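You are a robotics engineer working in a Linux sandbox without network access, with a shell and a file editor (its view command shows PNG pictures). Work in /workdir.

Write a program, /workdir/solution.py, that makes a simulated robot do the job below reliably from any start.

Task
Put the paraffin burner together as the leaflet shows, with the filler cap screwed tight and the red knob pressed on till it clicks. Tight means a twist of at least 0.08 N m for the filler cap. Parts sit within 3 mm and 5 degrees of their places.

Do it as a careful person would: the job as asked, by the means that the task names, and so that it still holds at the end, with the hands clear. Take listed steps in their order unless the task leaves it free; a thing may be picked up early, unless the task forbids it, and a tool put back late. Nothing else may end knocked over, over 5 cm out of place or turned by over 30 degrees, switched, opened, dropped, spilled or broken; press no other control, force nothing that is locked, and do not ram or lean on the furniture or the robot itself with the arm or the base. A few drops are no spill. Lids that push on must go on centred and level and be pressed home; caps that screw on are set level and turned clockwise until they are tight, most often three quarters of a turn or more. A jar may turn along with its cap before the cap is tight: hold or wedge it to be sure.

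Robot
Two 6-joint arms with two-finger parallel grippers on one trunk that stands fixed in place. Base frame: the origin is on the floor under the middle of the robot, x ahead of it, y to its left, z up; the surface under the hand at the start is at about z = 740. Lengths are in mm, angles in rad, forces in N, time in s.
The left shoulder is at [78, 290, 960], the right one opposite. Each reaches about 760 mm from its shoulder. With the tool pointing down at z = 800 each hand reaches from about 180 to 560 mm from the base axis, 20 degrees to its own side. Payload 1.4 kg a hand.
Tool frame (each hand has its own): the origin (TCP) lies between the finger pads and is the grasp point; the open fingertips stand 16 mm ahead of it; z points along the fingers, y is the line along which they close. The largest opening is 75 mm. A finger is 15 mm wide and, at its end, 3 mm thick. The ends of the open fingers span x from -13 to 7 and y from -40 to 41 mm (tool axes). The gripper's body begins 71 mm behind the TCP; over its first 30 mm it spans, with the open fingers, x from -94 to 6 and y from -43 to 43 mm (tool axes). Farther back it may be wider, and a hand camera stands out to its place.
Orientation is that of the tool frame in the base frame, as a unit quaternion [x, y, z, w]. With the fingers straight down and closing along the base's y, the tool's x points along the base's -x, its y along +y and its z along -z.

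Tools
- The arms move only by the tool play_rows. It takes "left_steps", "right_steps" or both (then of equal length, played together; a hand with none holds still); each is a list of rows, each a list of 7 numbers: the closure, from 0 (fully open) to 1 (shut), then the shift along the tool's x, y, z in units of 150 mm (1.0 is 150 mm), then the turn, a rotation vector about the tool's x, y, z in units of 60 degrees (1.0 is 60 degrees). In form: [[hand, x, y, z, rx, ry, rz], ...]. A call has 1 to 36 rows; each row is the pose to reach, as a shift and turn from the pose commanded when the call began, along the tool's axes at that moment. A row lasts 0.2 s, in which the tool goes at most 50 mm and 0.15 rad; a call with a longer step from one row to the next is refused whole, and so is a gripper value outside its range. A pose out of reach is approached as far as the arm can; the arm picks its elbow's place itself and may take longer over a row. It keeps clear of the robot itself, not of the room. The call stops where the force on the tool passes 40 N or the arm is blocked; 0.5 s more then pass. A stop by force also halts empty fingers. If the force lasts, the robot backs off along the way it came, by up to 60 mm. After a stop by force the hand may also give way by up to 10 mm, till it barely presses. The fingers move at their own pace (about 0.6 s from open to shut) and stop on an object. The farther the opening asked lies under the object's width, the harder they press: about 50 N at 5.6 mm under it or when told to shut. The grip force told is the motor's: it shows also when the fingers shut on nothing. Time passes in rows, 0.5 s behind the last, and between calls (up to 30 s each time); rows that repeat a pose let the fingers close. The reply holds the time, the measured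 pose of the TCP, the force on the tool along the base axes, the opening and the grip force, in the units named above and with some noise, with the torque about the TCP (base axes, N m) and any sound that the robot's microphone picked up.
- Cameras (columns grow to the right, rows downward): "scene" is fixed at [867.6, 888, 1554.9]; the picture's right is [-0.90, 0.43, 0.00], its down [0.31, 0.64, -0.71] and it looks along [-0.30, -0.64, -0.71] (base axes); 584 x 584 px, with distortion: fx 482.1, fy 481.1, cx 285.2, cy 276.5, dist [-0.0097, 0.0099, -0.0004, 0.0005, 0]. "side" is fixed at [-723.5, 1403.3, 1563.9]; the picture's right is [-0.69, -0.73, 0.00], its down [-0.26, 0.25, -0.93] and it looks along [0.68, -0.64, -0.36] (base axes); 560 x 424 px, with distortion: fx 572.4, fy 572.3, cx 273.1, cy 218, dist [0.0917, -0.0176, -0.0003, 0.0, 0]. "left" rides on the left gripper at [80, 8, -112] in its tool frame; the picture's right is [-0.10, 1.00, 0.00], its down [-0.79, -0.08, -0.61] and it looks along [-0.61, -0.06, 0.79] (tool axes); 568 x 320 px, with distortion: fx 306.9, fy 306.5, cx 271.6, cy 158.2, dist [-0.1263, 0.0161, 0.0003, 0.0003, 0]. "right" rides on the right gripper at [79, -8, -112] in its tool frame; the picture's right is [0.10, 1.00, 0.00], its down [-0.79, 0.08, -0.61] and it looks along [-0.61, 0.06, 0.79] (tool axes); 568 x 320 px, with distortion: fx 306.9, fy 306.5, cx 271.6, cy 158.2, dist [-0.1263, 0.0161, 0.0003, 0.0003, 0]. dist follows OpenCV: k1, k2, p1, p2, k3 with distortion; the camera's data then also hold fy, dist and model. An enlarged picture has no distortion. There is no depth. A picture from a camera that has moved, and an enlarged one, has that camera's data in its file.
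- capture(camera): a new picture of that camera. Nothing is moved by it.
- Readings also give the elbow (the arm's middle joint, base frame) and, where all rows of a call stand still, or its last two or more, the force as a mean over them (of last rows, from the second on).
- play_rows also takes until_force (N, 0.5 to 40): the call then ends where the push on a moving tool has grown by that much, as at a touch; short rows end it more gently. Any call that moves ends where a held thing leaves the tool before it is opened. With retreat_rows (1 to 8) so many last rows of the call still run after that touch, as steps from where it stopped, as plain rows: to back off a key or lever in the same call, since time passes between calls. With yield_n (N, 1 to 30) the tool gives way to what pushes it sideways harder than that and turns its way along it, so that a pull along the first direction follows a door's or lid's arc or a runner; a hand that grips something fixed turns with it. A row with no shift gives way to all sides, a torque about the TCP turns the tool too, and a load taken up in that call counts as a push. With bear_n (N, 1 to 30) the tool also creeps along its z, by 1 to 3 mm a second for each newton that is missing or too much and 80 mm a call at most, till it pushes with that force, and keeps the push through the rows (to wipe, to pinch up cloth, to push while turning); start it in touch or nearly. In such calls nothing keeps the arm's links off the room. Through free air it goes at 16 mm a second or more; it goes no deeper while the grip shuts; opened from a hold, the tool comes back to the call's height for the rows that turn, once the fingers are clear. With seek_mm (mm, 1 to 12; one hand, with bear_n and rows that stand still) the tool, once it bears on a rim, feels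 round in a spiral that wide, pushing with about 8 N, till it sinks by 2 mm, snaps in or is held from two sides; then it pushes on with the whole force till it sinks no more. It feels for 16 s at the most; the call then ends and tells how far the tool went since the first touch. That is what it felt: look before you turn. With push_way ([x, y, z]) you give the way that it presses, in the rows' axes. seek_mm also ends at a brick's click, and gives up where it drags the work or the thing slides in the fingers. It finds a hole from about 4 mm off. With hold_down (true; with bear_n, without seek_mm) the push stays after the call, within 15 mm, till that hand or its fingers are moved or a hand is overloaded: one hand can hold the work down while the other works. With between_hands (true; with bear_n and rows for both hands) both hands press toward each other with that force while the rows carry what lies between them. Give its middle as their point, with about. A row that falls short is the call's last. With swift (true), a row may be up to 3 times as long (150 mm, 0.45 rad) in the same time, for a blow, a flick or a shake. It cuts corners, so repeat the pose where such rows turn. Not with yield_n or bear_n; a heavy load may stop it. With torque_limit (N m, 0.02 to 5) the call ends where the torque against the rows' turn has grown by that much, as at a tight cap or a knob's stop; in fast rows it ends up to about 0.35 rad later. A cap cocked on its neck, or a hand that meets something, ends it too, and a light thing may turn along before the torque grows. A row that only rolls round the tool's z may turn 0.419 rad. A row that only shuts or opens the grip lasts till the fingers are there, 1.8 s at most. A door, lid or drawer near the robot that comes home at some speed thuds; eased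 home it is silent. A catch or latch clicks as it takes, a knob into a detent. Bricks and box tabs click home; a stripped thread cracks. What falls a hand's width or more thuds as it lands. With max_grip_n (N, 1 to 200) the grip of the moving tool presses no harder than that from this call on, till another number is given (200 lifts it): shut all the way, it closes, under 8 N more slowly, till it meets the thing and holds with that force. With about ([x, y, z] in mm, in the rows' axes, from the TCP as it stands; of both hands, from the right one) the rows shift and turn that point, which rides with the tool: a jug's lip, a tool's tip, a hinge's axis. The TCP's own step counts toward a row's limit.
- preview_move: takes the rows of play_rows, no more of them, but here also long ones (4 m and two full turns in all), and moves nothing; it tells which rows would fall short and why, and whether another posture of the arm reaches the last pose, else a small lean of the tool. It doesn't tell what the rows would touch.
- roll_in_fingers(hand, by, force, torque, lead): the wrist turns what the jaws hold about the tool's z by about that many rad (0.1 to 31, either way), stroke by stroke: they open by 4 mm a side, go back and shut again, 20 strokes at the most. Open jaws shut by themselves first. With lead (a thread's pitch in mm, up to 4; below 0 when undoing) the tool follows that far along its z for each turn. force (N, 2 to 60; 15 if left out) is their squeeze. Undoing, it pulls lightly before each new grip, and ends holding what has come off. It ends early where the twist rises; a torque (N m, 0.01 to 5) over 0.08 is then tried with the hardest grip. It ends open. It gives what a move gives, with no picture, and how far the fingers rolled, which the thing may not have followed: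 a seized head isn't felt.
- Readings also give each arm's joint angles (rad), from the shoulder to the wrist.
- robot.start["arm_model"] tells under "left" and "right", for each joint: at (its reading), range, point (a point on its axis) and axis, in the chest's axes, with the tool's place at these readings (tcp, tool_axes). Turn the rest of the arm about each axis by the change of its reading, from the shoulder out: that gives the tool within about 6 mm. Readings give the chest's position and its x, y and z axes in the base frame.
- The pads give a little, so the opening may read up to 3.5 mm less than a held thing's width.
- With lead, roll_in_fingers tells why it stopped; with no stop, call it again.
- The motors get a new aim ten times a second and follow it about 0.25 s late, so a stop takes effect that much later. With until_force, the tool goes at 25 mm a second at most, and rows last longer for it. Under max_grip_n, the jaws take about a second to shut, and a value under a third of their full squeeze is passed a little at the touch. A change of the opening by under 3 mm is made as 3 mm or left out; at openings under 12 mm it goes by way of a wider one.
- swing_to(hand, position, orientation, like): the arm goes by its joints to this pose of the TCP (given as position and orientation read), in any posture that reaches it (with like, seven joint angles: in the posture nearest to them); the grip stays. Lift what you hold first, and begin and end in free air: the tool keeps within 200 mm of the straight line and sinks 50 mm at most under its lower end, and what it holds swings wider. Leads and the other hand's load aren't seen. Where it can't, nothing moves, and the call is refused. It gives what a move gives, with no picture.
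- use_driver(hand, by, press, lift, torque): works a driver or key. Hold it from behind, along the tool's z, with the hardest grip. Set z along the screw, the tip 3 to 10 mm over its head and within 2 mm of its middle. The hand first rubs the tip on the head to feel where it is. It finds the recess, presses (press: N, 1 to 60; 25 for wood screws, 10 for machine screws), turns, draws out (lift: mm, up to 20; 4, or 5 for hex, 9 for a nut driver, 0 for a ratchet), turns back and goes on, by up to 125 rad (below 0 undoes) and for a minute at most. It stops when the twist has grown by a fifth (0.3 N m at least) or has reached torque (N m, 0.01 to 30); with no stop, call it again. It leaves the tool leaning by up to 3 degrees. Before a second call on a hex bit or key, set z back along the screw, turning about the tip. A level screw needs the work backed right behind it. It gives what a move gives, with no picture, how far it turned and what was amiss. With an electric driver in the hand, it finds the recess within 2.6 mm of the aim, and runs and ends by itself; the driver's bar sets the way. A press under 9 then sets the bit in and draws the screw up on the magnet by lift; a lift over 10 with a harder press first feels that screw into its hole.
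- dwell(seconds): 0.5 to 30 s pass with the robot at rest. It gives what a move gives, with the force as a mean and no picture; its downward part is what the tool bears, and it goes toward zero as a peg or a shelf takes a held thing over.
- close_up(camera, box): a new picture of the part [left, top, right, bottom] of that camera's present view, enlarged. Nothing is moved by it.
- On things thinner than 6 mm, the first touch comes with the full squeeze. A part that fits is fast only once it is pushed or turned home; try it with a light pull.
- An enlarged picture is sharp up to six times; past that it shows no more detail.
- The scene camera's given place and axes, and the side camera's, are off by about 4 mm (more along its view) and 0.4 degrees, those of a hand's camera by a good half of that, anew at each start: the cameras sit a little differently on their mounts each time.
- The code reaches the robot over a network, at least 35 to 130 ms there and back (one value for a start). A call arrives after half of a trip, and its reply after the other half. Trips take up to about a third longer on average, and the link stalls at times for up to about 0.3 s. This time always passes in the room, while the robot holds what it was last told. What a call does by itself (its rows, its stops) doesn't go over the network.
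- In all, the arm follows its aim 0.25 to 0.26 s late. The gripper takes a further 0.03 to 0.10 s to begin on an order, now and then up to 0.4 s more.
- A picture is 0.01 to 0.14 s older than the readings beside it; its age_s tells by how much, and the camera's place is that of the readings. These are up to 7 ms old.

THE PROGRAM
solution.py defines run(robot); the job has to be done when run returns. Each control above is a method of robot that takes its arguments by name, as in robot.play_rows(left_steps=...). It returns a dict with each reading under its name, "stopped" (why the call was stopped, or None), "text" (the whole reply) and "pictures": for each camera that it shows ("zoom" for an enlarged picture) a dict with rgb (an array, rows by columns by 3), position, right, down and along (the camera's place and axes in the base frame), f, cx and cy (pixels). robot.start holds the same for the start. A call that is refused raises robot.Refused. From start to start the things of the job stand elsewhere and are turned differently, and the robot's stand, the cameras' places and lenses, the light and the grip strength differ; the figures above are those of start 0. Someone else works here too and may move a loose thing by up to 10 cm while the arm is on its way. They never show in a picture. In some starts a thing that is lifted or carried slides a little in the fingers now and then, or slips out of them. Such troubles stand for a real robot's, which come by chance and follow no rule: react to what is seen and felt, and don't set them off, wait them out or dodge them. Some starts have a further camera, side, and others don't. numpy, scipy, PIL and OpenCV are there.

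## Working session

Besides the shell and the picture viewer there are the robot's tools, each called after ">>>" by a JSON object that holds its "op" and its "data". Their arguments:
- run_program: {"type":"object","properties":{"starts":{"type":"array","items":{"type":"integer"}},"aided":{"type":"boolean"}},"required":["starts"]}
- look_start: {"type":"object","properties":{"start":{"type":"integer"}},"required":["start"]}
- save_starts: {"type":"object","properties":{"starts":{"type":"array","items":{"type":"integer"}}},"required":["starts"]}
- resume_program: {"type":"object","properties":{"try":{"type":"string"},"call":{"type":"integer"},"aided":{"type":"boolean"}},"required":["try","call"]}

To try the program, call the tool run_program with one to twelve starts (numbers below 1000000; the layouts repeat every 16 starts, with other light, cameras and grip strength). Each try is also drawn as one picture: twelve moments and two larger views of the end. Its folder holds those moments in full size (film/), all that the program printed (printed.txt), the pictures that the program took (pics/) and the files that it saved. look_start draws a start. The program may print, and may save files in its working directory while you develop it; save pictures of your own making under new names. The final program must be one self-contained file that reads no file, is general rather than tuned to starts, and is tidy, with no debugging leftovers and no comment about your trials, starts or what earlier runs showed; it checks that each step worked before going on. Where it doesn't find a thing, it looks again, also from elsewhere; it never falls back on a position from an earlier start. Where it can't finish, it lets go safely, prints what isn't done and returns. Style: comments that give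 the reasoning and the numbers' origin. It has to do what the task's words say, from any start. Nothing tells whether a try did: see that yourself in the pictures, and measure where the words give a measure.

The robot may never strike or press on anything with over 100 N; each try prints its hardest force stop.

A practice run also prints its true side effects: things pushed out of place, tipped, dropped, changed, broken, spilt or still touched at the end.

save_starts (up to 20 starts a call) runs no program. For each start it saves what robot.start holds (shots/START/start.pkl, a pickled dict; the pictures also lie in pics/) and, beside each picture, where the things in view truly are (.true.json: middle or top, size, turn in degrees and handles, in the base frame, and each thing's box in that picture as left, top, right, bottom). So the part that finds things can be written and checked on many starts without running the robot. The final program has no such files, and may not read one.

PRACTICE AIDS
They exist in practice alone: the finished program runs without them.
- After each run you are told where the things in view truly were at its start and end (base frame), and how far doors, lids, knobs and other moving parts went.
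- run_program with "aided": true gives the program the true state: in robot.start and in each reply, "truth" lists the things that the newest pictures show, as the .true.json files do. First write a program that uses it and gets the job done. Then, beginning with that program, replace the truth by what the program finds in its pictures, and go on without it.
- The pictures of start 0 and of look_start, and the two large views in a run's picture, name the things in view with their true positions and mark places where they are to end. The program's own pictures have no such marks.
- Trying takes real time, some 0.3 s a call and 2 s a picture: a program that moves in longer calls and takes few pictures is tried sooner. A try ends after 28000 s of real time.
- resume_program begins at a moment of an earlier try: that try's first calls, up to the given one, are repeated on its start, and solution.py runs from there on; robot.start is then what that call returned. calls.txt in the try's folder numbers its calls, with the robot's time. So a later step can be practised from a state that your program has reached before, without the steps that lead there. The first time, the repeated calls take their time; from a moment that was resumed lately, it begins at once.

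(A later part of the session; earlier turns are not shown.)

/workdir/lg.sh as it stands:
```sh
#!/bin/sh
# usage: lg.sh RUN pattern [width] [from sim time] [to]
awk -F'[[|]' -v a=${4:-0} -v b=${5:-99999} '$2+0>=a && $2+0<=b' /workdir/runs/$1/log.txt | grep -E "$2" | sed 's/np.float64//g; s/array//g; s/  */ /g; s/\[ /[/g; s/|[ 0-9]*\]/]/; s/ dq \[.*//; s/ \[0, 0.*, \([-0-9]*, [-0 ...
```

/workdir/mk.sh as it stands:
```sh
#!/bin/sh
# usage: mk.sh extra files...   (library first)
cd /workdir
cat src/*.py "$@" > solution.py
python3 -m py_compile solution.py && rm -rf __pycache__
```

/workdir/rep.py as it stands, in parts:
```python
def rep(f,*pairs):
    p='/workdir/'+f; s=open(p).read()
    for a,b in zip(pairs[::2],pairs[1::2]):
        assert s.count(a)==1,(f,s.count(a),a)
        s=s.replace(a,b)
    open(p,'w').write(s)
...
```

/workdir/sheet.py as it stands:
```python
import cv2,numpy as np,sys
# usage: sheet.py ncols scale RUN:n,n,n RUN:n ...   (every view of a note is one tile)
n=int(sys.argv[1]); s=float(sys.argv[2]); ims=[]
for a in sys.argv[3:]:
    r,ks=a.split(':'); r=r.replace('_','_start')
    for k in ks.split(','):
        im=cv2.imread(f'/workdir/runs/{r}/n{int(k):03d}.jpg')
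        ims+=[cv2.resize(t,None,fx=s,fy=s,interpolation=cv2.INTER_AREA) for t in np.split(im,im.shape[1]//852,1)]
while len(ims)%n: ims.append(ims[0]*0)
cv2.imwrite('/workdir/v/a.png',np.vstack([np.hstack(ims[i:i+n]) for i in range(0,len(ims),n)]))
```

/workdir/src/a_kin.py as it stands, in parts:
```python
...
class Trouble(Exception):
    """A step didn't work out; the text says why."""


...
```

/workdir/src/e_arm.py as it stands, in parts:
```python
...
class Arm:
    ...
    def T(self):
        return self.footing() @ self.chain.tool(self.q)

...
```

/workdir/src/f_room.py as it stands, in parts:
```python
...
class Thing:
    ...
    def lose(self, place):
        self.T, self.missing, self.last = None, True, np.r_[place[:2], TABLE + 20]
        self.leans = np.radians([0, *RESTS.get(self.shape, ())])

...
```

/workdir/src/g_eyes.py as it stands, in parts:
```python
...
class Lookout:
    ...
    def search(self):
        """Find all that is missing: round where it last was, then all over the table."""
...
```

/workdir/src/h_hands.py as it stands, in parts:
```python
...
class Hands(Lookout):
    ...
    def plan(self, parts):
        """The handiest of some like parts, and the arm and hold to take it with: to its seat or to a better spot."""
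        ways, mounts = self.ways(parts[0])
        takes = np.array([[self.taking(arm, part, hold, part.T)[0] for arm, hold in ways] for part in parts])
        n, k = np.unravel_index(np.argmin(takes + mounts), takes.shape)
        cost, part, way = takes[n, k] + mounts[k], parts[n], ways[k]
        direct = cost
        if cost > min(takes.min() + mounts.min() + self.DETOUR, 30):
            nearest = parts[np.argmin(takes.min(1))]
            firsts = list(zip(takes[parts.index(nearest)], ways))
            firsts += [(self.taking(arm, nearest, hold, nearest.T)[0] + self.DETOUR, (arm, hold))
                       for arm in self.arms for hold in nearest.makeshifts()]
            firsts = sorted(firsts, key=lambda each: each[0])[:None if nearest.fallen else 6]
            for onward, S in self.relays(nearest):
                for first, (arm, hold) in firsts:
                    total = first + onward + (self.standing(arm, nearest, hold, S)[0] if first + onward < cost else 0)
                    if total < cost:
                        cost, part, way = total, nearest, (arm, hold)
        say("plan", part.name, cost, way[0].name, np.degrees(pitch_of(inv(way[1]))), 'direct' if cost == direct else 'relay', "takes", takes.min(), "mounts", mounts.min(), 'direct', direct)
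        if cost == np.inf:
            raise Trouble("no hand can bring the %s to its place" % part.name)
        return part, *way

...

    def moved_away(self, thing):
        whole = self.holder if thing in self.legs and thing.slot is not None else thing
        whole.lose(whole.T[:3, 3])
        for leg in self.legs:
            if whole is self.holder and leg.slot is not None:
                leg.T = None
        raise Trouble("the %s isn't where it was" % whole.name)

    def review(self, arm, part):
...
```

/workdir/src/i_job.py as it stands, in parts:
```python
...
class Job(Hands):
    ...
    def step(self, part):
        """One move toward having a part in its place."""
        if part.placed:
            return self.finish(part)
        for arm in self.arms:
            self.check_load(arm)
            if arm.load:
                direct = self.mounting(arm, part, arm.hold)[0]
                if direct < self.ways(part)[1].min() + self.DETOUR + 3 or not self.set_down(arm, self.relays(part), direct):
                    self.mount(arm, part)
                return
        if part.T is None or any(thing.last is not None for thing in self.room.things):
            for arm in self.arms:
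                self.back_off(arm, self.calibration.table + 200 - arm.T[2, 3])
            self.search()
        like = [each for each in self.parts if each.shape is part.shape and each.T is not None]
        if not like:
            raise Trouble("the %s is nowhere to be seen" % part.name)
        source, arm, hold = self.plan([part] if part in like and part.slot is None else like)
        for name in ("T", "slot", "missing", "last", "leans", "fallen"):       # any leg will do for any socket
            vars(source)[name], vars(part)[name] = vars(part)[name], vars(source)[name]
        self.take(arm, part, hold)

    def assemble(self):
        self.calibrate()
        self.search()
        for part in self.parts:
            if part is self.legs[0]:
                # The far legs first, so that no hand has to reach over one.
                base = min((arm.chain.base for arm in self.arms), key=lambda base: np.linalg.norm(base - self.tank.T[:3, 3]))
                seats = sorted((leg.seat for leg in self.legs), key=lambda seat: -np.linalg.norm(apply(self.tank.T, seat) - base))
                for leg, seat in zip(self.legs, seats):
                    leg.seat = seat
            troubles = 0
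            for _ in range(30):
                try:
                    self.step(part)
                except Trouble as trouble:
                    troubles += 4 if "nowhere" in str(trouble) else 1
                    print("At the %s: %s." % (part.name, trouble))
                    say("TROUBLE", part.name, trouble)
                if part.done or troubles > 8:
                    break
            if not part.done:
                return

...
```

```bash
cd /workdir && python3 - <<'EOF'
from rep import *
rep('src/a_kin.py', '''    """A step didn't work out; the text says why."""
''', '''    """A step didn't work out; the text says why. A part is given up when the weights of its troubles pass 10."""
    weight = 1


class DeadEnd(Trouble):
    """Trying again is not likely to help."""
    weight = 4
''')
rep('src/h_hands.py', '''            raise Trouble("no hand can bring the %s to its place" % part.name)
''', '''            self.forget(part)       # a new look may put it a few mm elsewhere
            raise DeadEnd("no hand can bring the %s to its place" % part.name)
''', '''    def moved_away(self, thing):
        whole = self.holder if thing in self.legs and thing.slot is not None else thing
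        whole.lose(whole.T[:3, 3])
        for leg in self.legs:
            if whole is self.holder and leg.slot is not None:
                leg.T = None
        raise Trouble("the %s isn't where it was" % whole.name)
''', '''    def forget(self, thing):
        """Have a thing sought anew; legs in their holder are sought with it."""
        whole = self.holder if thing in self.legs and thing.slot is not None else thing
        whole.lose(whole.T[:3, 3])
        for leg in self.legs:
            if whole is self.holder and leg.slot is not None:
                leg.T = None

    def moved_away(self, thing):
        self.forget(thing)
        raise Trouble("the %s isn't where it was" % thing.name)
''')
rep('src/i_job.py', 'raise Trouble("the %s is nowhere to be seen" % part.name)', 'raise DeadEnd("the %s is nowhere to be seen" % part.name)',
'troubles += 4 if "nowhere" in str(trouble) else 1', 'troubles += trouble.weight', "troubles > 8:", "troubles > 10:")
EOF
OMP_NUM_THREADS=1 python3 exp/fake.py 7 | cut -c1-200; ./mk.sh exp/dbg.py; du -sh runs; df -h /workdir | tail -1
```

```text
== layout 7 done cpu 67 s, robot 1262 s  |knob 6.5 l 36 |filler cap 7.4 l 28 screw l28/7 |wick 6.9 r 52 |collar 8.2 l 44 |narrow tube 6.7 r 60 |wide tube 2.7 l 36 |jacket 7.6 r 60 |spreader 9.1 l 28 |
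4.7G	runs
/dev/vda        252G  6.2G   75G   8% /
```

>>> {"op": "run_program", "data": {"starts": [135,138,139,141,144,146,148,149,150,151,152,153]}}

```text
start 135: the program ran to its end; ended at 2368 s after 1028 calls; force stops 0; side effects: none; picture: runs/026_start135/film.png
truly, at the start (base frame, mm): paraffin burner tank middle [571.0, 139.0, 791.0], turned -3.0 degrees; burner wick middle [667.0, -34.0, 762.0], turned 138.0 degrees; burner collar middle [573.0, -77.0, 758.0], turned 69.0 degrees; narrow flame tube middle [628.0, -198.0, 773.0], turned -48.0 degrees; wide flame tube middle [553.0, 301.0, 780.0], turned 158.0 degrees; burner jacket middle [424.0, -386.0, 780.0], turned -134.0 degrees; flame spreader middle [444.0, -78.0, 754.0], turned 30.0 degrees; burner leg middle [457.0, -176.0, 819.0], turned -112.0 degrees; burner leg middle [438.0, -222.0, 819.0], turned -112.0 degrees; burner leg middle [420.0, -269.0, 819.0], turned -112.0 degrees; pot stand middle [482.0, 492.0, 753.0], turned -137.0 degrees; filler cap middle [406.0, 11.0, 749.0], turned -140.0 degrees; wick knob middle [442.0, 277.0, 749.0], turned -11.0 degrees; leg holder middle [438.0, -222.0, 756.0], turned -112.0 degrees
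truly, at the end (base frame, mm): paraffin burner tank middle [570.0, 139.0, 791.0], turned -4.0 degrees; burner wick middle [571.0, 139.0, 817.0], turned 177.0 degrees; burner collar middle [572.0, 140.0, 813.0], turned 88.0 degrees; narrow flame tube middle [571.0, 138.0, 868.0], turned 30.0 degrees; wide flame tube middle [572.0, 139.0, 863.0], turned 139.0 degrees; burner jacket middle [572.0, 140.0, 857.0], turned -63.0 degrees; flame spreader middle [570.0, 138.0, 905.0], turned 58.0 degrees; burner leg middle [632.0, 98.0, 864.0], turned -81.0 degrees; burner leg middle [575.0, 213.0, 864.0], turned -66.0 degrees; burner leg middle [504.0, 106.0, 864.0], turned -71.0 degrees; pot stand middle [571.0, 138.0, 933.0], turned 116.0 degrees; filler cap middle [566.0, 77.0, 806.0], turned -110.0 degrees; wick knob middle [626.0, 166.0, 811.0], turned -7.0 degrees; leg holder middle [435.0, -220.0, 756.0], turned -111.0 degrees
At the pot stand: the pot stand isn't where it was.
The burner is put together.

start 138: the program ran to its end; ended at 2387 s after 998 calls; force stops 0; side effects: none; picture: runs/026_start138/film.png
truly, at the start (base frame, mm): paraffin burner tank middle [495.0, 324.0, 791.0], turned -98.0 degrees; burner wick middle [397.0, 161.0, 762.0], turned 64.0 degrees; burner collar middle [330.0, 45.0, 758.0], turned -58.0 degrees; narrow flame tube middle [515.0, 86.0, 773.0], turned -37.0 degrees; wide flame tube middle [327.0, 256.0, 780.0], turned 134.0 degrees; burner jacket middle [669.0, -140.0, 780.0], turned 135.0 degrees; flame spreader middle [632.0, -268.0, 754.0], turned 67.0 degrees; burner leg middle [461.0, -112.0, 819.0], turned -61.0 degrees; burner leg middle [485.0, -156.0, 819.0], turned -61.0 degrees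; burner leg middle [509.0, -199.0, 819.0], turned -61.0 degrees; pot stand middle [353.0, 586.0, 753.0], turned -154.0 degrees; filler cap middle [547.0, 164.0, 749.0], turned 2.0 degrees; wick knob middle [519.0, 491.0, 749.0], turned -134.0 degrees; leg holder middle [485.0, -156.0, 756.0], turned -61.0 degrees
truly, at the end (base frame, mm): paraffin burner tank middle [495.0, 325.0, 791.0], turned -98.0 degrees; burner wick middle [495.0, 325.0, 817.0], turned 89.0 degrees; burner collar middle [496.0, 325.0, 813.0], turned -24.0 degrees; narrow flame tube middle [496.0, 325.0, 868.0], turned -8.0 degrees; wide flame tube middle [496.0, 326.0, 863.0], turned 163.0 degrees; burner jacket middle [496.0, 326.0, 857.0], turned -178.0 degrees; flame spreader middle [496.0, 325.0, 905.0], turned 163.0 degrees; burner leg middle [568.0, 314.0, 864.0], turned -12.0 degrees; burner leg middle [467.0, 393.0, 864.0], turned 0.0 degrees; burner leg middle [449.0, 266.0, 864.0], turned -17.0 degrees; pot stand middle [496.0, 325.0, 933.0], turned 142.0 degrees; filler cap middle [434.0, 333.0, 806.0], turned 16.0 degrees; wick knob middle [518.0, 267.0, 811.0], turned -162.0 degrees; leg holder middle [483.0, -152.0, 756.0], turned -61.0 degrees
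At the filler cap: the filler cap isn't where it was.
The burner is put together.

start 139: the program ran to its end; ended at 2382 s after 981 calls; force stops 0; side effects: none; picture: runs/026_start139/film.png
truly, at the start (base frame, mm): paraffin burner tank middle [525.0, 197.0, 791.0], turned 113.0 degrees; burner wick middle [603.0, -13.0, 762.0], turned -132.0 degrees; burner collar middle [248.0, 289.0, 758.0], turned -56.0 degrees; narrow flame tube middle [527.0, -229.0, 773.0], turned -132.0 degrees; wide flame tube middle [644.0, 530.0, 780.0], turned -61.0 degrees; burner jacket middle [554.0, -157.0, 780.0], turned -85.0 degrees; flame spreader middle [363.0, -83.0, 754.0], turned 19.0 degrees; burner leg middle [457.0, -49.0, 819.0], turned -91.0 degrees; burner leg middle [456.0, -99.0, 819.0], turned -91.0 degrees; burner leg middle [455.0, -149.0, 819.0], turned -91.0 degrees; pot stand middle [367.0, 573.0, 753.0], turned 162.0 degrees; filler cap middle [533.0, 356.0, 749.0], turned -96.0 degrees; wick knob middle [354.0, 260.0, 749.0], turned 100.0 degrees; leg holder middle [456.0, -99.0, 756.0], turned -91.0 degrees
truly, at the end (base frame, mm): paraffin burner tank middle [526.0, 197.0, 791.0], turned 113.0 degrees; burner wick middle [527.0, 198.0, 817.0], turned -118.0 degrees; burner collar middle [527.0, 197.0, 813.0], turned -7.0 degrees; narrow flame tube middle [527.0, 197.0, 868.0], turned -94.0 degrees; wide flame tube middle [527.0, 197.0, 863.0], turned -97.0 degrees; burner jacket middle [527.0, 197.0, 857.0], turned -100.0 degrees; flame spreader middle [527.0, 197.0, 905.0], turned 72.0 degrees; burner leg middle [586.0, 152.0, 864.0], turned -66.0 degrees; burner leg middle [536.0, 271.0, 864.0], turned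 -50.0 degrees; burner leg middle [458.0, 168.0, 864.0], turned -60.0 degrees; pot stand middle [527.0, 198.0, 933.0], turned 113.0 degrees; filler cap middle [584.0, 222.0, 806.0], turned -97.0 degrees; wick knob middle [477.0, 235.0, 811.0], turned 83.0 degrees; leg holder middle [456.0, -96.0, 756.0], turned -91.0 degrees
The burner is put together.

start 141: the program ran to its end; ended at 2338 s after 970 calls; force stops 0; side effects: none; picture: runs/026_start141/film.png
truly, at the start (base frame, mm): paraffin burner tank middle [534.0, 136.0, 791.0], turned -102.0 degrees; burner wick middle [581.0, -83.0, 762.0], turned 3.0 degrees; burner collar middle [385.0, -38.0, 758.0], turned -124.0 degrees; narrow flame tube middle [363.0, -340.0, 773.0], turned -48.0 degrees; wide flame tube middle [358.0, 197.0, 780.0], turned -36.0 degrees; burner jacket middle [253.0, -167.0, 780.0], turned -174.0 degrees; flame spreader middle [644.0, -294.0, 754.0], turned 102.0 degrees; burner leg middle [467.0, -155.0, 819.0], turned -83.0 degrees; burner leg middle [473.0, -205.0, 819.0], turned -83.0 degrees; burner leg middle [479.0, -254.0, 819.0], turned -83.0 degrees; pot stand middle [631.0, 411.0, 753.0], turned 91.0 degrees; filler cap middle [346.0, 275.0, 749.0], turned -165.0 degrees; wick knob middle [462.0, 395.0, 749.0], turned -117.0 degrees; leg holder middle [473.0, -205.0, 756.0], turned -83.0 degrees
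truly, at the end (base frame, mm): paraffin burner tank middle [534.0, 136.0, 791.0], turned -102.0 degrees; burner wick middle [534.0, 136.0, 817.0], turned -1.0 degrees; burner collar middle [534.0, 136.0, 813.0], turned -99.0 degrees; narrow flame tube middle [534.0, 136.0, 868.0], turned 32.0 degrees; wide flame tube middle [534.0, 136.0, 863.0], turned -35.0 degrees; burner jacket middle [534.0, 136.0, 857.0], turned -96.0 degrees; flame spreader middle [535.0, 136.0, 905.0], turned 127.0 degrees; burner leg middle [606.0, 120.0, 864.0], turned -52.0 degrees; burner leg middle [484.0, 81.0, 864.0], turned -38.0 degrees; burner leg middle [512.0, 206.0, 864.0], turned -55.0 degrees; pot stand middle [534.0, 136.0, 933.0], turned 18.0 degrees; filler cap middle [474.0, 149.0, 806.0], turned 135.0 degrees; wick knob middle [553.0, 77.0, 811.0], turned -150.0 degrees; leg holder middle [470.0, -204.0, 756.0], turned -84.0 degrees
The burner is put together.

start 144: the program ran to its end; ended at 2981 s after 1153 calls; force stops 0; side effects: none; picture: runs/026_start144/film.png
truly, at the start (base frame, mm): paraffin burner tank middle [502.0, 241.0, 791.0], turned -175.0 degrees; burner wick middle [573.0, 100.0, 762.0], turned 11.0 degrees; burner collar middle [400.0, -119.0, 758.0], turned 132.0 degrees; narrow flame tube middle [581.0, -155.0, 773.0], turned 54.0 degrees; wide flame tube middle [326.0, 272.0, 780.0], turned 156.0 degrees; burner jacket middle [669.0, -188.0, 780.0], turned 52.0 degrees; flame spreader middle [482.0, -100.0, 754.0], turned 180.0 degrees; burner leg middle [346.0, -232.0, 819.0], turned -83.0 degrees; burner leg middle [352.0, -281.0, 819.0], turned -83.0 degrees; burner leg middle [358.0, -331.0, 819.0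], turned -83.0 degrees; pot stand middle [608.0, 524.0, 753.0], turned 64.0 degrees; filler cap middle [439.0, 0.0, 749.0], turned -118.0 degrees; wick knob middle [341.0, 196.0, 749.0], turned -36.0 degrees; leg holder middle [352.0, -281.0, 756.0], turned -83.0 degrees
truly, at the end (base frame, mm): paraffin burner tank middle [503.0, 241.0, 791.0], turned -175.0 degrees; burner wick middle [502.0, 241.0, 817.0], turned -79.0 degrees; burner collar middle [502.0, 241.0, 813.0], turned -163.0 degrees; narrow flame tube middle [503.0, 241.0, 868.0], turned 103.0 degrees; wide flame tube middle [503.0, 241.0, 863.0], turned 154.0 degrees; burner jacket middle [502.0, 240.0, 857.0], turned 119.0 degrees; flame spreader middle [503.0, 240.0, 905.0], turned -144.0 degrees; burner leg middle [563.0, 284.0, 864.0], turned -22.0 degrees; burner leg middle [509.0, 167.0, 864.0], turned -17.0 degrees; burner leg middle [435.0, 272.0, 864.0], turned -20.0 degrees; pot stand middle [503.0, 241.0, 933.0], turned 65.0 degrees; filler cap middle [497.0, 303.0, 806.0], turned -78.0 degrees; wick knob middle [452.0, 206.0, 811.0], turned -15.0 degrees; leg holder middle [351.0, -275.0, 756.0], turned -83.0 degrees
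At the wick: the left arm was stopped on its way: stopped in row 7 (left hand): the held thing left the tool; the commanded pose is now the measured one.
At the wick: the wick slipped out of the fingers.
The burner is put together.

start 146: the program ran to its end; ended at 2446 s after 987 calls; force stops 0; side effects: none; picture: runs/026_start146/film.png
truly, at the start (base frame, mm): paraffin burner tank middle [503.0, 260.0, 791.0], turned -82.0 degrees; burner wick middle [517.0, -58.0, 762.0], turned 91.0 degrees; burner collar middle [280.0, -26.0, 758.0], turned 19.0 degrees; narrow flame tube middle [621.0, -186.0, 773.0], turned -85.0 degrees; wide flame tube middle [318.0, 357.0, 780.0], turned -165.0 degrees; burner jacket middle [269.0, 243.0, 780.0], turned -6.0 degrees; flame spreader middle [335.0, 138.0, 754.0], turned -174.0 degrees; burner leg middle [454.0, -82.0, 819.0], turned -90.0 degrees; burner leg middle [454.0, -132.0, 819.0], turned -90.0 degrees; burner leg middle [454.0, -182.0, 819.0], turned -90.0 degrees; pot stand middle [405.0, 540.0, 753.0], turned 174.0 degrees; filler cap middle [521.0, 52.0, 749.0], turned -94.0 degrees; wick knob middle [341.0, 233.0, 749.0], turned -79.0 degrees; leg holder middle [454.0, -132.0, 756.0], turned -90.0 degrees
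truly, at the end (base frame, mm): paraffin burner tank middle [503.0, 260.0, 791.0], turned -82.0 degrees; burner wick middle [503.0, 261.0, 817.0], turned 118.0 degrees; burner collar middle [503.0, 261.0, 813.0], turned 71.0 degrees; narrow flame tube middle [503.0, 261.0, 868.0], turned -24.0 degrees; wide flame tube middle [504.0, 260.0, 863.0], turned 163.0 degrees; burner jacket middle [504.0, 261.0, 857.0], turned 49.0 degrees; flame spreader middle [503.0, 261.0, 905.0], turned -149.0 degrees; burner leg middle [576.0, 270.0, 864.0], turned -48.0 degrees; burner leg middle [475.0, 191.0, 864.0], turned -56.0 degrees; burner leg middle [458.0, 318.0, 864.0], turned -34.0 degrees; pot stand middle [503.0, 261.0, 933.0], turned 158.0 degrees; filler cap middle [442.0, 252.0, 806.0], turned -73.0 degrees; wick knob middle [541.0, 211.0, 811.0], turned -76.0 degrees; leg holder middle [454.0, -129.0, 756.0], turned -90.0 degrees
At the wick: the wick isn't where it was.
The burner is put together.

start 148: the program ran to its end; ended at 2239 s after 924 calls; force stops 0; side effects: none; picture: runs/026_start148/film.png
truly, at the start (base frame, mm): paraffin burner tank middle [453.0, 192.0, 791.0], turned 94.0 degrees; burner wick middle [277.0, 138.0, 762.0], turned -116.0 degrees; burner collar middle [656.0, 153.0, 758.0], turned -77.0 degrees; narrow flame tube middle [463.0, 42.0, 773.0], turned 164.0 degrees; wide flame tube middle [598.0, 242.0, 780.0], turned -106.0 degrees; burner jacket middle [646.0, -56.0, 780.0], turned -71.0 degrees; flame spreader middle [306.0, -86.0, 754.0], turned 123.0 degrees; burner leg middle [567.0, -169.0, 819.0], turned -123.0 degrees; burner leg middle [540.0, -211.0, 819.0], turned -123.0 degrees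; burner leg middle [513.0, -253.0, 819.0], turned -123.0 degrees; pot stand middle [477.0, 501.0, 753.0], turned 77.0 degrees; filler cap middle [316.0, 232.0, 749.0], turned -26.0 degrees; wick knob middle [403.0, 359.0, 749.0], turned 175.0 degrees; leg holder middle [540.0, -211.0, 756.0], turned -123.0 degrees
truly, at the end (base frame, mm): paraffin burner tank middle [454.0, 193.0, 791.0], turned 94.0 degrees; burner wick middle [455.0, 192.0, 817.0], turned -96.0 degrees; burner collar middle [455.0, 193.0, 813.0], turned -117.0 degrees; narrow flame tube middle [455.0, 192.0, 868.0], turned -179.0 degrees; wide flame tube middle [455.0, 192.0, 863.0], turned -117.0 degrees; burner jacket middle [455.0, 193.0, 857.0], turned -27.0 degrees; flame spreader middle [454.0, 192.0, 905.0], turned 166.0 degrees; burner leg middle [487.0, 260.0, 864.0], turned -101.0 degrees; burner leg middle [380.0, 187.0, 864.0], turned -75.0 degrees; burner leg middle [496.0, 131.0, 864.0], turned -79.0 degrees; pot stand middle [454.0, 192.0, 933.0], turned -26.0 degrees; filler cap middle [516.0, 197.0, 806.0], turned -7.0 degrees; wick knob middle [420.0, 244.0, 811.0], turned 156.0 degrees; leg holder middle [534.0, -209.0, 756.0], turned -121.0 degrees
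The burner is put together.

start 149: the program ran to its end; ended at 2404 s after 1009 calls; force stops 0; side effects: none; picture: runs/026_start149/film.png
truly, at the start (base frame, mm): paraffin burner tank middle [574.0, 258.0, 791.0], turned 67.0 degrees; burner wick middle [628.0, 13.0, 762.0], turned 125.0 degrees; burner collar middle [693.0, -194.0, 758.0], turned -112.0 degrees; narrow flame tube middle [569.0, 106.0, 773.0], turned -179.0 degrees; wide flame tube middle [366.0, 188.0, 780.0], turned 155.0 degrees; burner jacket middle [775.0, -47.0, 780.0], turned -35.0 degrees; flame spreader middle [335.0, -56.0, 754.0], turned 119.0 degrees; burner leg middle [523.0, -212.0, 819.0], turned -102.0 degrees; burner leg middle [513.0, -261.0, 819.0], turned -102.0 degrees; burner leg middle [502.0, -310.0, 819.0], turned -102.0 degrees; pot stand middle [494.0, 598.0, 753.0], turned 154.0 degrees; filler cap middle [399.0, 395.0, 749.0], turned -62.0 degrees; wick knob middle [450.0, 42.0, 749.0], turned 72.0 degrees; leg holder middle [513.0, -261.0, 756.0], turned -102.0 degrees
truly, at the end (base frame, mm): paraffin burner tank middle [575.0, 260.0, 791.0], turned 64.0 degrees; burner wick middle [574.0, 260.0, 817.0], turned 145.0 degrees; burner collar middle [575.0, 260.0, 813.0], turned -16.0 degrees; narrow flame tube middle [575.0, 261.0, 868.0], turned -162.0 degrees; wide flame tube middle [575.0, 260.0, 863.0], turned 173.0 degrees; burner jacket middle [575.0, 260.0, 857.0], turned 20.0 degrees; flame spreader middle [575.0, 260.0, 905.0], turned 166.0 degrees; burner leg middle [636.0, 302.0, 864.0], turned -82.0 degrees; burner leg middle [508.0, 292.0, 864.0], turned -52.0 degrees; burner leg middle [580.0, 186.0, 864.0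], turned -56.0 degrees; pot stand middle [575.0, 261.0, 933.0], turned -176.0 degrees; filler cap middle [631.0, 233.0, 806.0], turned -88.0 degrees; wick knob middle [570.0, 322.0, 811.0], turned 105.0 degrees; leg holder middle [507.0, -257.0, 756.0], turned -102.0 degrees
At the spreader: the spreader isn't where it was.
The burner is put together.

start 150: the program ran to its end; ended at 2336 s after 1011 calls; force stops 0; side effects: none; picture: runs/026_start150/film.png
truly, at the start (base frame, mm): paraffin burner tank middle [570.0, 270.0, 791.0], turned -90.0 degrees; burner wick middle [541.0, 95.0, 762.0], turned 83.0 degrees; burner collar middle [372.0, 53.0, 758.0], turned 122.0 degrees; narrow flame tube middle [503.0, -161.0, 773.0], turned 116.0 degrees; wide flame tube middle [404.0, 325.0, 780.0], turned 32.0 degrees; burner jacket middle [399.0, 166.0, 780.0], turned -163.0 degrees; flame spreader middle [483.0, -87.0, 754.0], turned -118.0 degrees; burner leg middle [607.0, -72.0, 819.0], turned -70.0 degrees; burner leg middle [624.0, -119.0, 819.0], turned -70.0 degrees; burner leg middle [642.0, -166.0, 819.0], turned -70.0 degrees; pot stand middle [526.0, 622.0, 753.0], turned 30.0 degrees; filler cap middle [341.0, 451.0, 749.0], turned 144.0 degrees; wick knob middle [539.0, 428.0, 749.0], turned 114.0 degrees; leg holder middle [624.0, -119.0, 756.0], turned -70.0 degrees
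truly, at the end (base frame, mm): paraffin burner tank middle [570.0, 270.0, 791.0], turned -90.0 degrees; burner wick middle [570.0, 270.0, 817.0], turned 85.0 degrees; burner collar middle [569.0, 270.0, 813.0], turned 171.0 degrees; narrow flame tube middle [570.0, 270.0, 868.0], turned 160.0 degrees; wide flame tube middle [570.0, 270.0, 863.0], turned 24.0 degrees; burner jacket middle [570.0, 270.0, 857.0], turned -146.0 degrees; flame spreader middle [571.0, 270.0, 905.0], turned -80.0 degrees; burner leg middle [644.0, 270.0, 864.0], turned -39.0 degrees; burner leg middle [533.0, 206.0, 864.0], turned -40.0 degrees; burner leg middle [533.0, 334.0, 864.0], turned 8.0 degrees; pot stand middle [570.0, 269.0, 933.0], turned 30.0 degrees; filler cap middle [508.0, 271.0, 806.0], turned 110.0 degrees; wick knob middle [600.0, 216.0, 811.0], turned 90.0 degrees
The burner is put together.

start 151: the program ran to its end; ended at 2411 s after 1008 calls; force stops 0; side effects: none; picture: runs/026_start151/film.png
truly, at the start (base frame, mm): paraffin burner tank middle [571.0, 139.0, 791.0], turned -3.0 degrees; burner wick middle [667.0, -33.0, 762.0], turned 138.0 degrees; burner collar middle [573.0, -77.0, 758.0], turned 69.0 degrees; narrow flame tube middle [628.0, -198.0, 773.0], turned -48.0 degrees; wide flame tube middle [553.0, 301.0, 780.0], turned 158.0 degrees; burner jacket middle [424.0, -386.0, 780.0], turned -134.0 degrees; flame spreader middle [444.0, -78.0, 754.0], turned 30.0 degrees; burner leg middle [457.0, -176.0, 819.0], turned -112.0 degrees; burner leg middle [438.0, -222.0, 819.0], turned -112.0 degrees; burner leg middle [420.0, -269.0, 819.0], turned -112.0 degrees; pot stand middle [482.0, 493.0, 753.0], turned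 -137.0 degrees; filler cap middle [406.0, 11.0, 749.0], turned -140.0 degrees; wick knob middle [442.0, 277.0, 749.0], turned -11.0 degrees; leg holder middle [438.0, -222.0, 756.0], turned -112.0 degrees
truly, at the end (base frame, mm): paraffin burner tank middle [570.0, 139.0, 791.0], turned -4.0 degrees; burner wick middle [570.0, 140.0, 817.0], turned 174.0 degrees; burner collar middle [570.0, 140.0, 813.0], turned 81.0 degrees; narrow flame tube middle [570.0, 139.0, 868.0], turned -47.0 degrees; wide flame tube middle [570.0, 140.0, 863.0], turned 144.0 degrees; burner jacket middle [570.0, 140.0, 857.0], turned -63.0 degrees; flame spreader middle [569.0, 139.0, 905.0], turned 57.0 degrees; burner leg middle [631.0, 98.0, 864.0], turned -81.0 degrees; burner leg middle [574.0, 213.0, 864.0], turned -50.0 degrees; burner leg middle [503.0, 106.0, 864.0], turned -77.0 degrees; pot stand middle [570.0, 139.0, 933.0], turned 117.0 degrees; filler cap middle [566.0, 77.0, 806.0], turned -125.0 degrees; wick knob middle [625.0, 167.0, 811.0], turned -10.0 degrees; leg holder middle [437.0, -220.0, 756.0], turned -112.0 degrees
At the collar: the left arm was stopped on its way: stopped in row 5 (left hand): the held thing left the tool; the commanded pose is now the measured one.
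At the collar: the collar slipped out of the fingers.
The burner is put together.

start 152: the program ran to its end; ended at 2174 s after 879 calls; force stops 0; side effects: none; picture: runs/026_start152/film.png
truly, at the start (base frame, mm): paraffin burner tank middle [531.0, 112.0, 791.0], turned -83.0 degrees; burner wick middle [607.0, -133.0, 762.0], turned 73.0 degrees; burner collar middle [715.0, -237.0, 758.0], turned 39.0 degrees; narrow flame tube middle [611.0, -300.0, 773.0], turned 30.0 degrees; wide flame tube middle [370.0, 276.0, 780.0], turned -160.0 degrees; burner jacket middle [483.0, -71.0, 780.0], turned -108.0 degrees; flame spreader middle [257.0, -188.0, 754.0], turned 50.0 degrees; burner leg middle [473.0, -205.0, 819.0], turned -102.0 degrees; burner leg middle [462.0, -254.0, 819.0], turned -102.0 degrees; burner leg middle [452.0, -303.0, 819.0], turned -102.0 degrees; pot stand middle [548.0, 536.0, 753.0], turned 68.0 degrees; filler cap middle [367.0, 38.0, 749.0], turned 11.0 degrees; wick knob middle [377.0, 344.0, 749.0], turned 46.0 degrees; leg holder middle [462.0, -254.0, 756.0], turned -102.0 degrees
truly, at the end (base frame, mm): paraffin burner tank middle [531.0, 113.0, 791.0], turned -83.0 degrees; burner wick middle [531.0, 112.0, 817.0], turned 120.0 degrees; burner collar middle [531.0, 112.0, 813.0], turned 73.0 degrees; narrow flame tube middle [532.0, 113.0, 868.0], turned 41.0 degrees; wide flame tube middle [531.0, 112.0, 863.0], turned -177.0 degrees; burner jacket middle [530.0, 112.0, 857.0], turned -85.0 degrees; flame spreader middle [531.0, 113.0, 905.0], turned 111.0 degrees; burner leg middle [605.0, 121.0, 864.0], turned -55.0 degrees; burner leg middle [487.0, 172.0, 864.0], turned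 -58.0 degrees; burner leg middle [502.0, 45.0, 864.0], turned -64.0 degrees; pot stand middle [532.0, 112.0, 933.0], turned 37.0 degrees; filler cap middle [469.0, 105.0, 806.0], turned -4.0 degrees; wick knob middle [568.0, 63.0, 811.0], turned 56.0 degrees; leg holder middle [459.0, -252.0, 756.0], turned -102.0 degrees
The burner is put together.

start 153: the program ran to its end; ended at 2442 s after 1022 calls; force stops 0; side effects: none; picture: runs/026_start153/film.png
truly, at the start (base frame, mm): paraffin burner tank middle [568.0, 281.0, 791.0], turned -95.0 degrees; burner wick middle [331.0, 119.0, 762.0], turned -77.0 degrees; burner collar middle [763.0, -175.0, 758.0], turned -142.0 degrees; narrow flame tube middle [459.0, 139.0, 773.0], turned -6.0 degrees; wide flame tube middle [517.0, 474.0, 780.0], turned -17.0 degrees; burner jacket middle [688.0, -79.0, 780.0], turned 3.0 degrees; flame spreader middle [534.0, 128.0, 754.0], turned -112.0 degrees; burner leg middle [455.0, -96.0, 819.0], turned -72.0 degrees; burner leg middle [470.0, -144.0, 819.0], turned -72.0 degrees; burner leg middle [485.0, -192.0, 819.0], turned -72.0 degrees; pot stand middle [404.0, 695.0, 753.0], turned -50.0 degrees; filler cap middle [420.0, 335.0, 749.0], turned 37.0 degrees; wick knob middle [412.0, 209.0, 749.0], turned 137.0 degrees; leg holder middle [470.0, -144.0, 756.0], turned -72.0 degrees
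truly, at the end (base frame, mm): paraffin burner tank middle [568.0, 281.0, 791.0], turned -96.0 degrees; burner wick middle [567.0, 281.0, 817.0], turned -44.0 degrees; burner collar middle [567.0, 281.0, 813.0], turned -78.0 degrees; narrow flame tube middle [568.0, 281.0, 868.0], turned 13.0 degrees; wide flame tube middle [567.0, 281.0, 863.0], turned -36.0 degrees; burner jacket middle [568.0, 281.0, 857.0], turned 65.0 degrees; flame spreader middle [567.0, 281.0, 905.0], turned -95.0 degrees; burner leg middle [641.0, 274.0, 864.0], turned -34.0 degrees; burner leg middle [537.0, 348.0, 864.0], turned -18.0 degrees; burner leg middle [525.0, 221.0, 864.0], turned -32.0 degrees; pot stand middle [568.0, 281.0, 933.0], turned -95.0 degrees; filler cap middle [506.0, 287.0, 806.0], turned 29.0 degrees; wick knob middle [593.0, 225.0, 811.0], turned 157.0 degrees; leg holder middle [468.0, -138.0, 756.0], turned -72.0 degrees
At the leg: the leg won't go into its place.
The burner is put together.
```

```bash
cd /workdir && cp -r src src_bak5 && cat > tr.sh <<'EOF'
#!/bin/sh
# usage: tr.sh RUN before after regex width: log lines round the first trouble
t=$(grep -m1 TROUBLE runs/$1/log.txt | awk -F'[[|]' '{print $2+0}')
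echo "== $1"; ./lg.sh $1 "${4:-see |hidden|TROUBLE|guess|lies|ends|plan|set down|load|width}" ${5:-120} $((t-$2)) $((t+$3))
EOF
chmod +x tr.sh; ./tr.sh 026_start144 0 720 "TROUBLE|guess|lies|ends|plan|set down|load|width|after"; ./tr.sh 026_start151 0 130; for s in 135 138 146 149; do ./tr.sh 026_start$s 30 130 "see |hidden|TROUBLE|guess|lies"; done
```

```text
== 026_start144
[853] TROUBLE wick the left arm was stopped on its way: stopped in row 7 (left hand): the held thing left the tool; the 
[853] TROUBLE wick the wick slipped out of the fingers
[900] guess wick 0.15 [480.28 -55.11] -0.0
[932] #56 lies wick 0.1 90.24 0.83 [0.06 0.13 0.09 0.1 0.12 0.1 0.06] [211, 205, 193, 203, 263, 239, 247]
[932] guess wick 0.14 [633.28 -127.11] 90.0
[939] #57 lies wick 0.41 89.91 5.0 [0.38 0.27 0.41 0.4 0.46 0.41 0.36] [93, 76, 199, 78, 145, 77, 97]
[950] #58 ends wick [0.41 0.07 0. ] [0.16 0.19]
[950] #59 ends wick [0.52 0.06 0. ] [0.16 0.19]
[950] guess wick 0.09 [345.28 217.89] 180.0
[957] #60 lies wick 0.11 89.89 0.53 [0.06 0.06 0.05 0.11 0.12 0.1 0.06] [211, 158, 120, 213, 127, 129, 232]
[957] guess wick 0.09 [369.28 -43.11] 90.0
[969] #61 lies wick 0.12 89.08 0.95 [0.06 0.04 0.12 0.04 0.07 0.11 0.05] [194, 195, 179, 245, 193, 209, 247]
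[1006] guess wick 0.22 [188. 51.] 90.0
[1045] #62 lies wick 0.5 90.21 5.0 [0.17 0.11 0.44 0.17 0.5 0.11 0.14] [67, 150, 68, 244, 60, 213, 82]
[1058] #63 ends wick [0.51 0.16 0.18] [0.28 0.24]
[1058] #64 ends wick [0.47 0.11 0.15] [0.28 0.24]
[1058] guess wick 0.2 [188. 99.] 90.0
[1064] #65 lies wick 0.4 90.12 5.0 [0.06 0.2 0.34 0.2 0.4 0.2 0.1 ] [211, 145, 68, 245, 59, 211, 92]
[1076] #66 ends wick [0.66 0.14 0.12] [0.31 0.27]
[1076] #67 ends wick [0.6 0.12 0.1 ] [0.31 0.27]
[1076] guess wick 0.19 [401. -507.] 90.0
[1082] #68 lies wick 0.15 89.89 0.88 [0.03 0.14 0.05 0.12 0.04 0.15 0.05] [211, 213, 263, 255, 263, 213, 265]
[1082] guess wick 0.18 [272. -105.] 90.0
[1094] #69 lies wick 0.7 88.48 1.86 [0.12 0.15 0.7 0.11 0.17 0.59 0.13] [219, 213, 213, 256, 259, 265, 274]
[1113] #70 ends wick [0.7 0.53 0.39] [0.54 0.61]
[1113] #71 ends wick [0.6 0.71 0.5 ] [0.54 0.61]
[1113] plan wick 27.03 left -80.0 relay takes inf mounts inf direct inf
[1162] width 36.8 39.0 [-0.28 -0.08 0.21 -0.02 -0.12 -0.01]
[1163] set down at [372.94 92.16] 17.86 inf [-29. -51. -98.]
[1187] #76 load wick 0.55 312 0.55 [-0.07 0.13 0.42 -0.33 0.24 -0.01]
[1206] plan wick 1.85 left 10.0 direct takes 0.87 mounts 0.97 direct 1.85
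[1239] width 37.1 38.4 [0.05 -1.17 1.03 -0.1 0.12 -0.02]
[1333] #85 after wick 0.59 318 [0.13 -0.54 -0.16] [-0.56 -0.07] 0.55 615 [-0.06 -0.16 0.49] 0.67 583 [-0.22 1.23 0.21]
[1333] plan collar 5.5 left 20.0 direct takes 2.69 mounts 1.85 direct 5.5
[1380] width 59.0 36.8 [-0.78 0.14 -0.69 0.03 0.15 -0.12]
[1492] #99 after collar 0.52 561 [-0.76 0.7 -0.21] [0.13 -0.14] 0.46 767 [-0.16 -0.18 0.32] 0.61 711 [1.88 -0.61 0.51]
[1492] plan narrow tube 6.15 left 60.0 direct takes 0.85 mounts 0.18 direct 6.15
[1544] width 28.6 37.3 [2.55 -0.37 0.35 0.02 0.39 -0.28]
== 026_start151
[973] TROUBLE collar the left arm was stopped on its way: stopped in row 5 (left hand): the held thing left the tool; th
[973] TROUBLE collar the collar slipped out of the fingers
[1016] guess collar 0.32 [582.93 -54.95] -0.0
[1052] #64 lies collar 0.62 -0.0 0.49 [0.62 0.17 0.12 0.23 0.23 0.16 0.13 0.17 0.26 0.2 0.16 0.33] [433, 414, 307, 275, 
[1072] #65 ends collar [0.62 0.64 0.63] [0.63 0.32]
[1072] #66 ends collar [0.32 0.31 0.32] [0.63 0.32]
[1072] plan collar 8.28 left 44.0 direct takes 3.67 mounts 2.73 direct 8.28
[1092] #67 see collar 0.54 411 0.83 [-1.41 -2.08 0.99] 20
[1096] #68 see collar 0.6 376 1.16 [0.72 1.91 0.03] 10
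[1103] #69 see collar 0.62 374 1.97 [-0.93 0.16 0.49] 5
== 026_start135
[2205] #160 see pot stand 0.55 883 0.79 [-3.69 -2.98 1.54] 20
[2212] #161 see pot stand 0.06 1003 2.69 [8.31 3. -5.41] 10
[2223] #162 see pot stand 0.05 741 2.92 [2.28 0.21 2.13] 5
[2226] TROUBLE pot stand the pot stand isn't where it was
[2246] guess pot stand 0.3 [534.25 521.21] -0.0
[2250] #163 see pot stand 0.6 1178 0.76 [0.92 0.14 0.96] 30
[2260] #164 see pot stand 0.54 995 0.77 [3.97 -1.64 1.26] 20
[2264] #165 see pot stand 0.47 930 0.77 [3.1 0.08 0.02] 10
[2272] #166 see pot stand 0.54 684 0.66 [-0.75 1.95 0.72] 5
== 026_start138
[446] #31 see filler cap 0.49 136 0.66 [-1.15 -1.96 2.25] 20
[446] #32 see narrow tube 0.65 154 0.3 [-1.46 -1.38 1.16] 20
[449] #33 see filler cap 0.56 135 0.66 [0.63 2.68 0.84] 10
[459] #34 see filler cap 0.1 135 3.19 [-3.66 -3.12 -0.4 ] 5
[465] TROUBLE filler cap the filler cap isn't where it was
[512] guess filler cap 0.25 [566.9 109.28] -0.0
[531] #35 lies filler cap 0.5 -0.0 0.66 [0.5 0.25 0.2 0.36 0.18 0.41 0.4 ] [137, 136, 144, 144, 153, 137, 139]
[550] #38 see filler cap 0.52 136 0.68 [-0.6 -0.36 1.77] 20
[550] #39 see narrow tube 0.63 175 0.38 [0.35 -0.17 1.46] 20
[554] #40 see filler cap 0.63 136 0.42 [-0.62 2.51 1.11] 10
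[564] #41 see filler cap 0.61 127 0.6 [-0.5 -0.9 -0.22] 5
[568] #42 see filler cap 0.6 126 0.4 [-0.41 -0.54 0.38] 5
== 026_start146
[836] #49 see wick 0.54 219 0.95 [1.71 -1.5 -0.56] 20
[836] #50 see narrow tube 0.69 176 0.4 [1.13 1.41 0.55] 20
[842] #51 see wick 0.07 209 0.76 [6.85 8.66 2.58] 10
[849] #52 see wick 0.07 209 0.25 [1.83 2.39 4.1 ] 5
[852] TROUBLE wick the wick isn't where it was
[896] guess wick 0.3 [576. -60.5] 180.0
[931] #53 lies wick 0.56 0.0 0.49 [0.56 0.27 0.3 0.23 0.15 0.37 0.38] [211, 211, 265, 263, 256, 213, 263]
[966] #56 see wick 0.5 211 0.15 [1.21 -3.23 3.5 ] 20
[966] #57 see narrow tube 0.59 176 0.41 [1.52 -1.09 5.86] 20
[971] #58 see wick 0.51 190 0.81 [-0.45 2.88 1.33] 10
[978] #59 see wick 0.52 209 0.93 [-0.73 -1.18 0.45] 5
[982] #60 see wick 0.53 209 0.63 [-0.25 -0.54 -0.31] 5
== 026_start149
[1562] #112 see spreader 0.71 145 0.31 [-5.61 -5.34 2.35] 20
[1565] #113 see spreader 0.06 138 2.43 [2.05 -5.16 0.44] 10
[1575] #114 see spreader 0.08 116 2.37 [3.57 -0.39 1.75] 5
[1578] TROUBLE spreader the spreader isn't where it was
[1620] guess spreader 0.33 [390.84 -80.05] 180.0
[1655] #115 lies spreader 0.7 0.0 0.48 [0.7 0.21 0.19 0.18 0.16 0.14 0.15 0.21 0.27 0.26 0.22 0.65] [141, 173, 147, 122,
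[1694] #118 see spreader 0.67 145 0.53 [-0.8 -2.5 3. ] 20
[1699] #119 see spreader 0.7 135 0.38 [1.18 1.06 0.38] 10
[1706] #120 see spreader 0.65 120 0.53 [-0.83 0.13 -0.28] 5
```

```bash
cd /workdir && python3 sheet.py 3 0.5 026_144:57,62,65,69,85; python3 - <<'EOF'
import glob,re
n=0
for f in sorted(glob.glob('/workdir/runs/0[12][0-9]_*/log.txt')):
    if int(f.split('/')[-2][:3])<19: continue
    L=[re.search(r'#(\d+) see (.*?) (0\.\d+) (\d+) .* (\d+)$',l) for l in open(f)]; L=[m for m in L if m]
    for a,b in zip(L,L[1:]):
        if a[5]=='10':
            n+=1; thr=.32*(.7 if 'stand' in a[2] else 1)
            if .12<float(a[3])<thr*1.2 or (float(a[3])<thr and float(b[3])>thr): print(f.split('/')[-2],a[1],a[2],a[3],a[4],'then',b[3],b[5])
print(n)
EOF
```

```text
019_start99 128 leg 0.37 135 then 0.44 5
019_start99 160 leg 0.37 113 then 0.44 5
021_start119 44 filler cap 0.38 124 then 0.59 5
023_start62 102 spreader 0.36 144 then 0.32 5
024_start58 39 leg 0.3 105 then 0.13 5
024_start62 99 leg 0.35 106 then 0.27 5
025_start133 42 filler cap 0.33 119 then 0.26 10
025_start133 44 filler cap 0.26 117 then 0.24 5
025_start133 47 filler cap 0.28 117 then 0.23 5
025_start133 50 filler cap 0.29 112 then 0.25 5
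025_start133 53 filler cap 0.33 118 then 0.26 10
025_start133 55 filler cap 0.26 117 then 0.22 5
025_start133 58 filler cap 0.29 113 then 0.22 5
025_start133 61 filler cap 0.32 115 then 0.54 5
587
```

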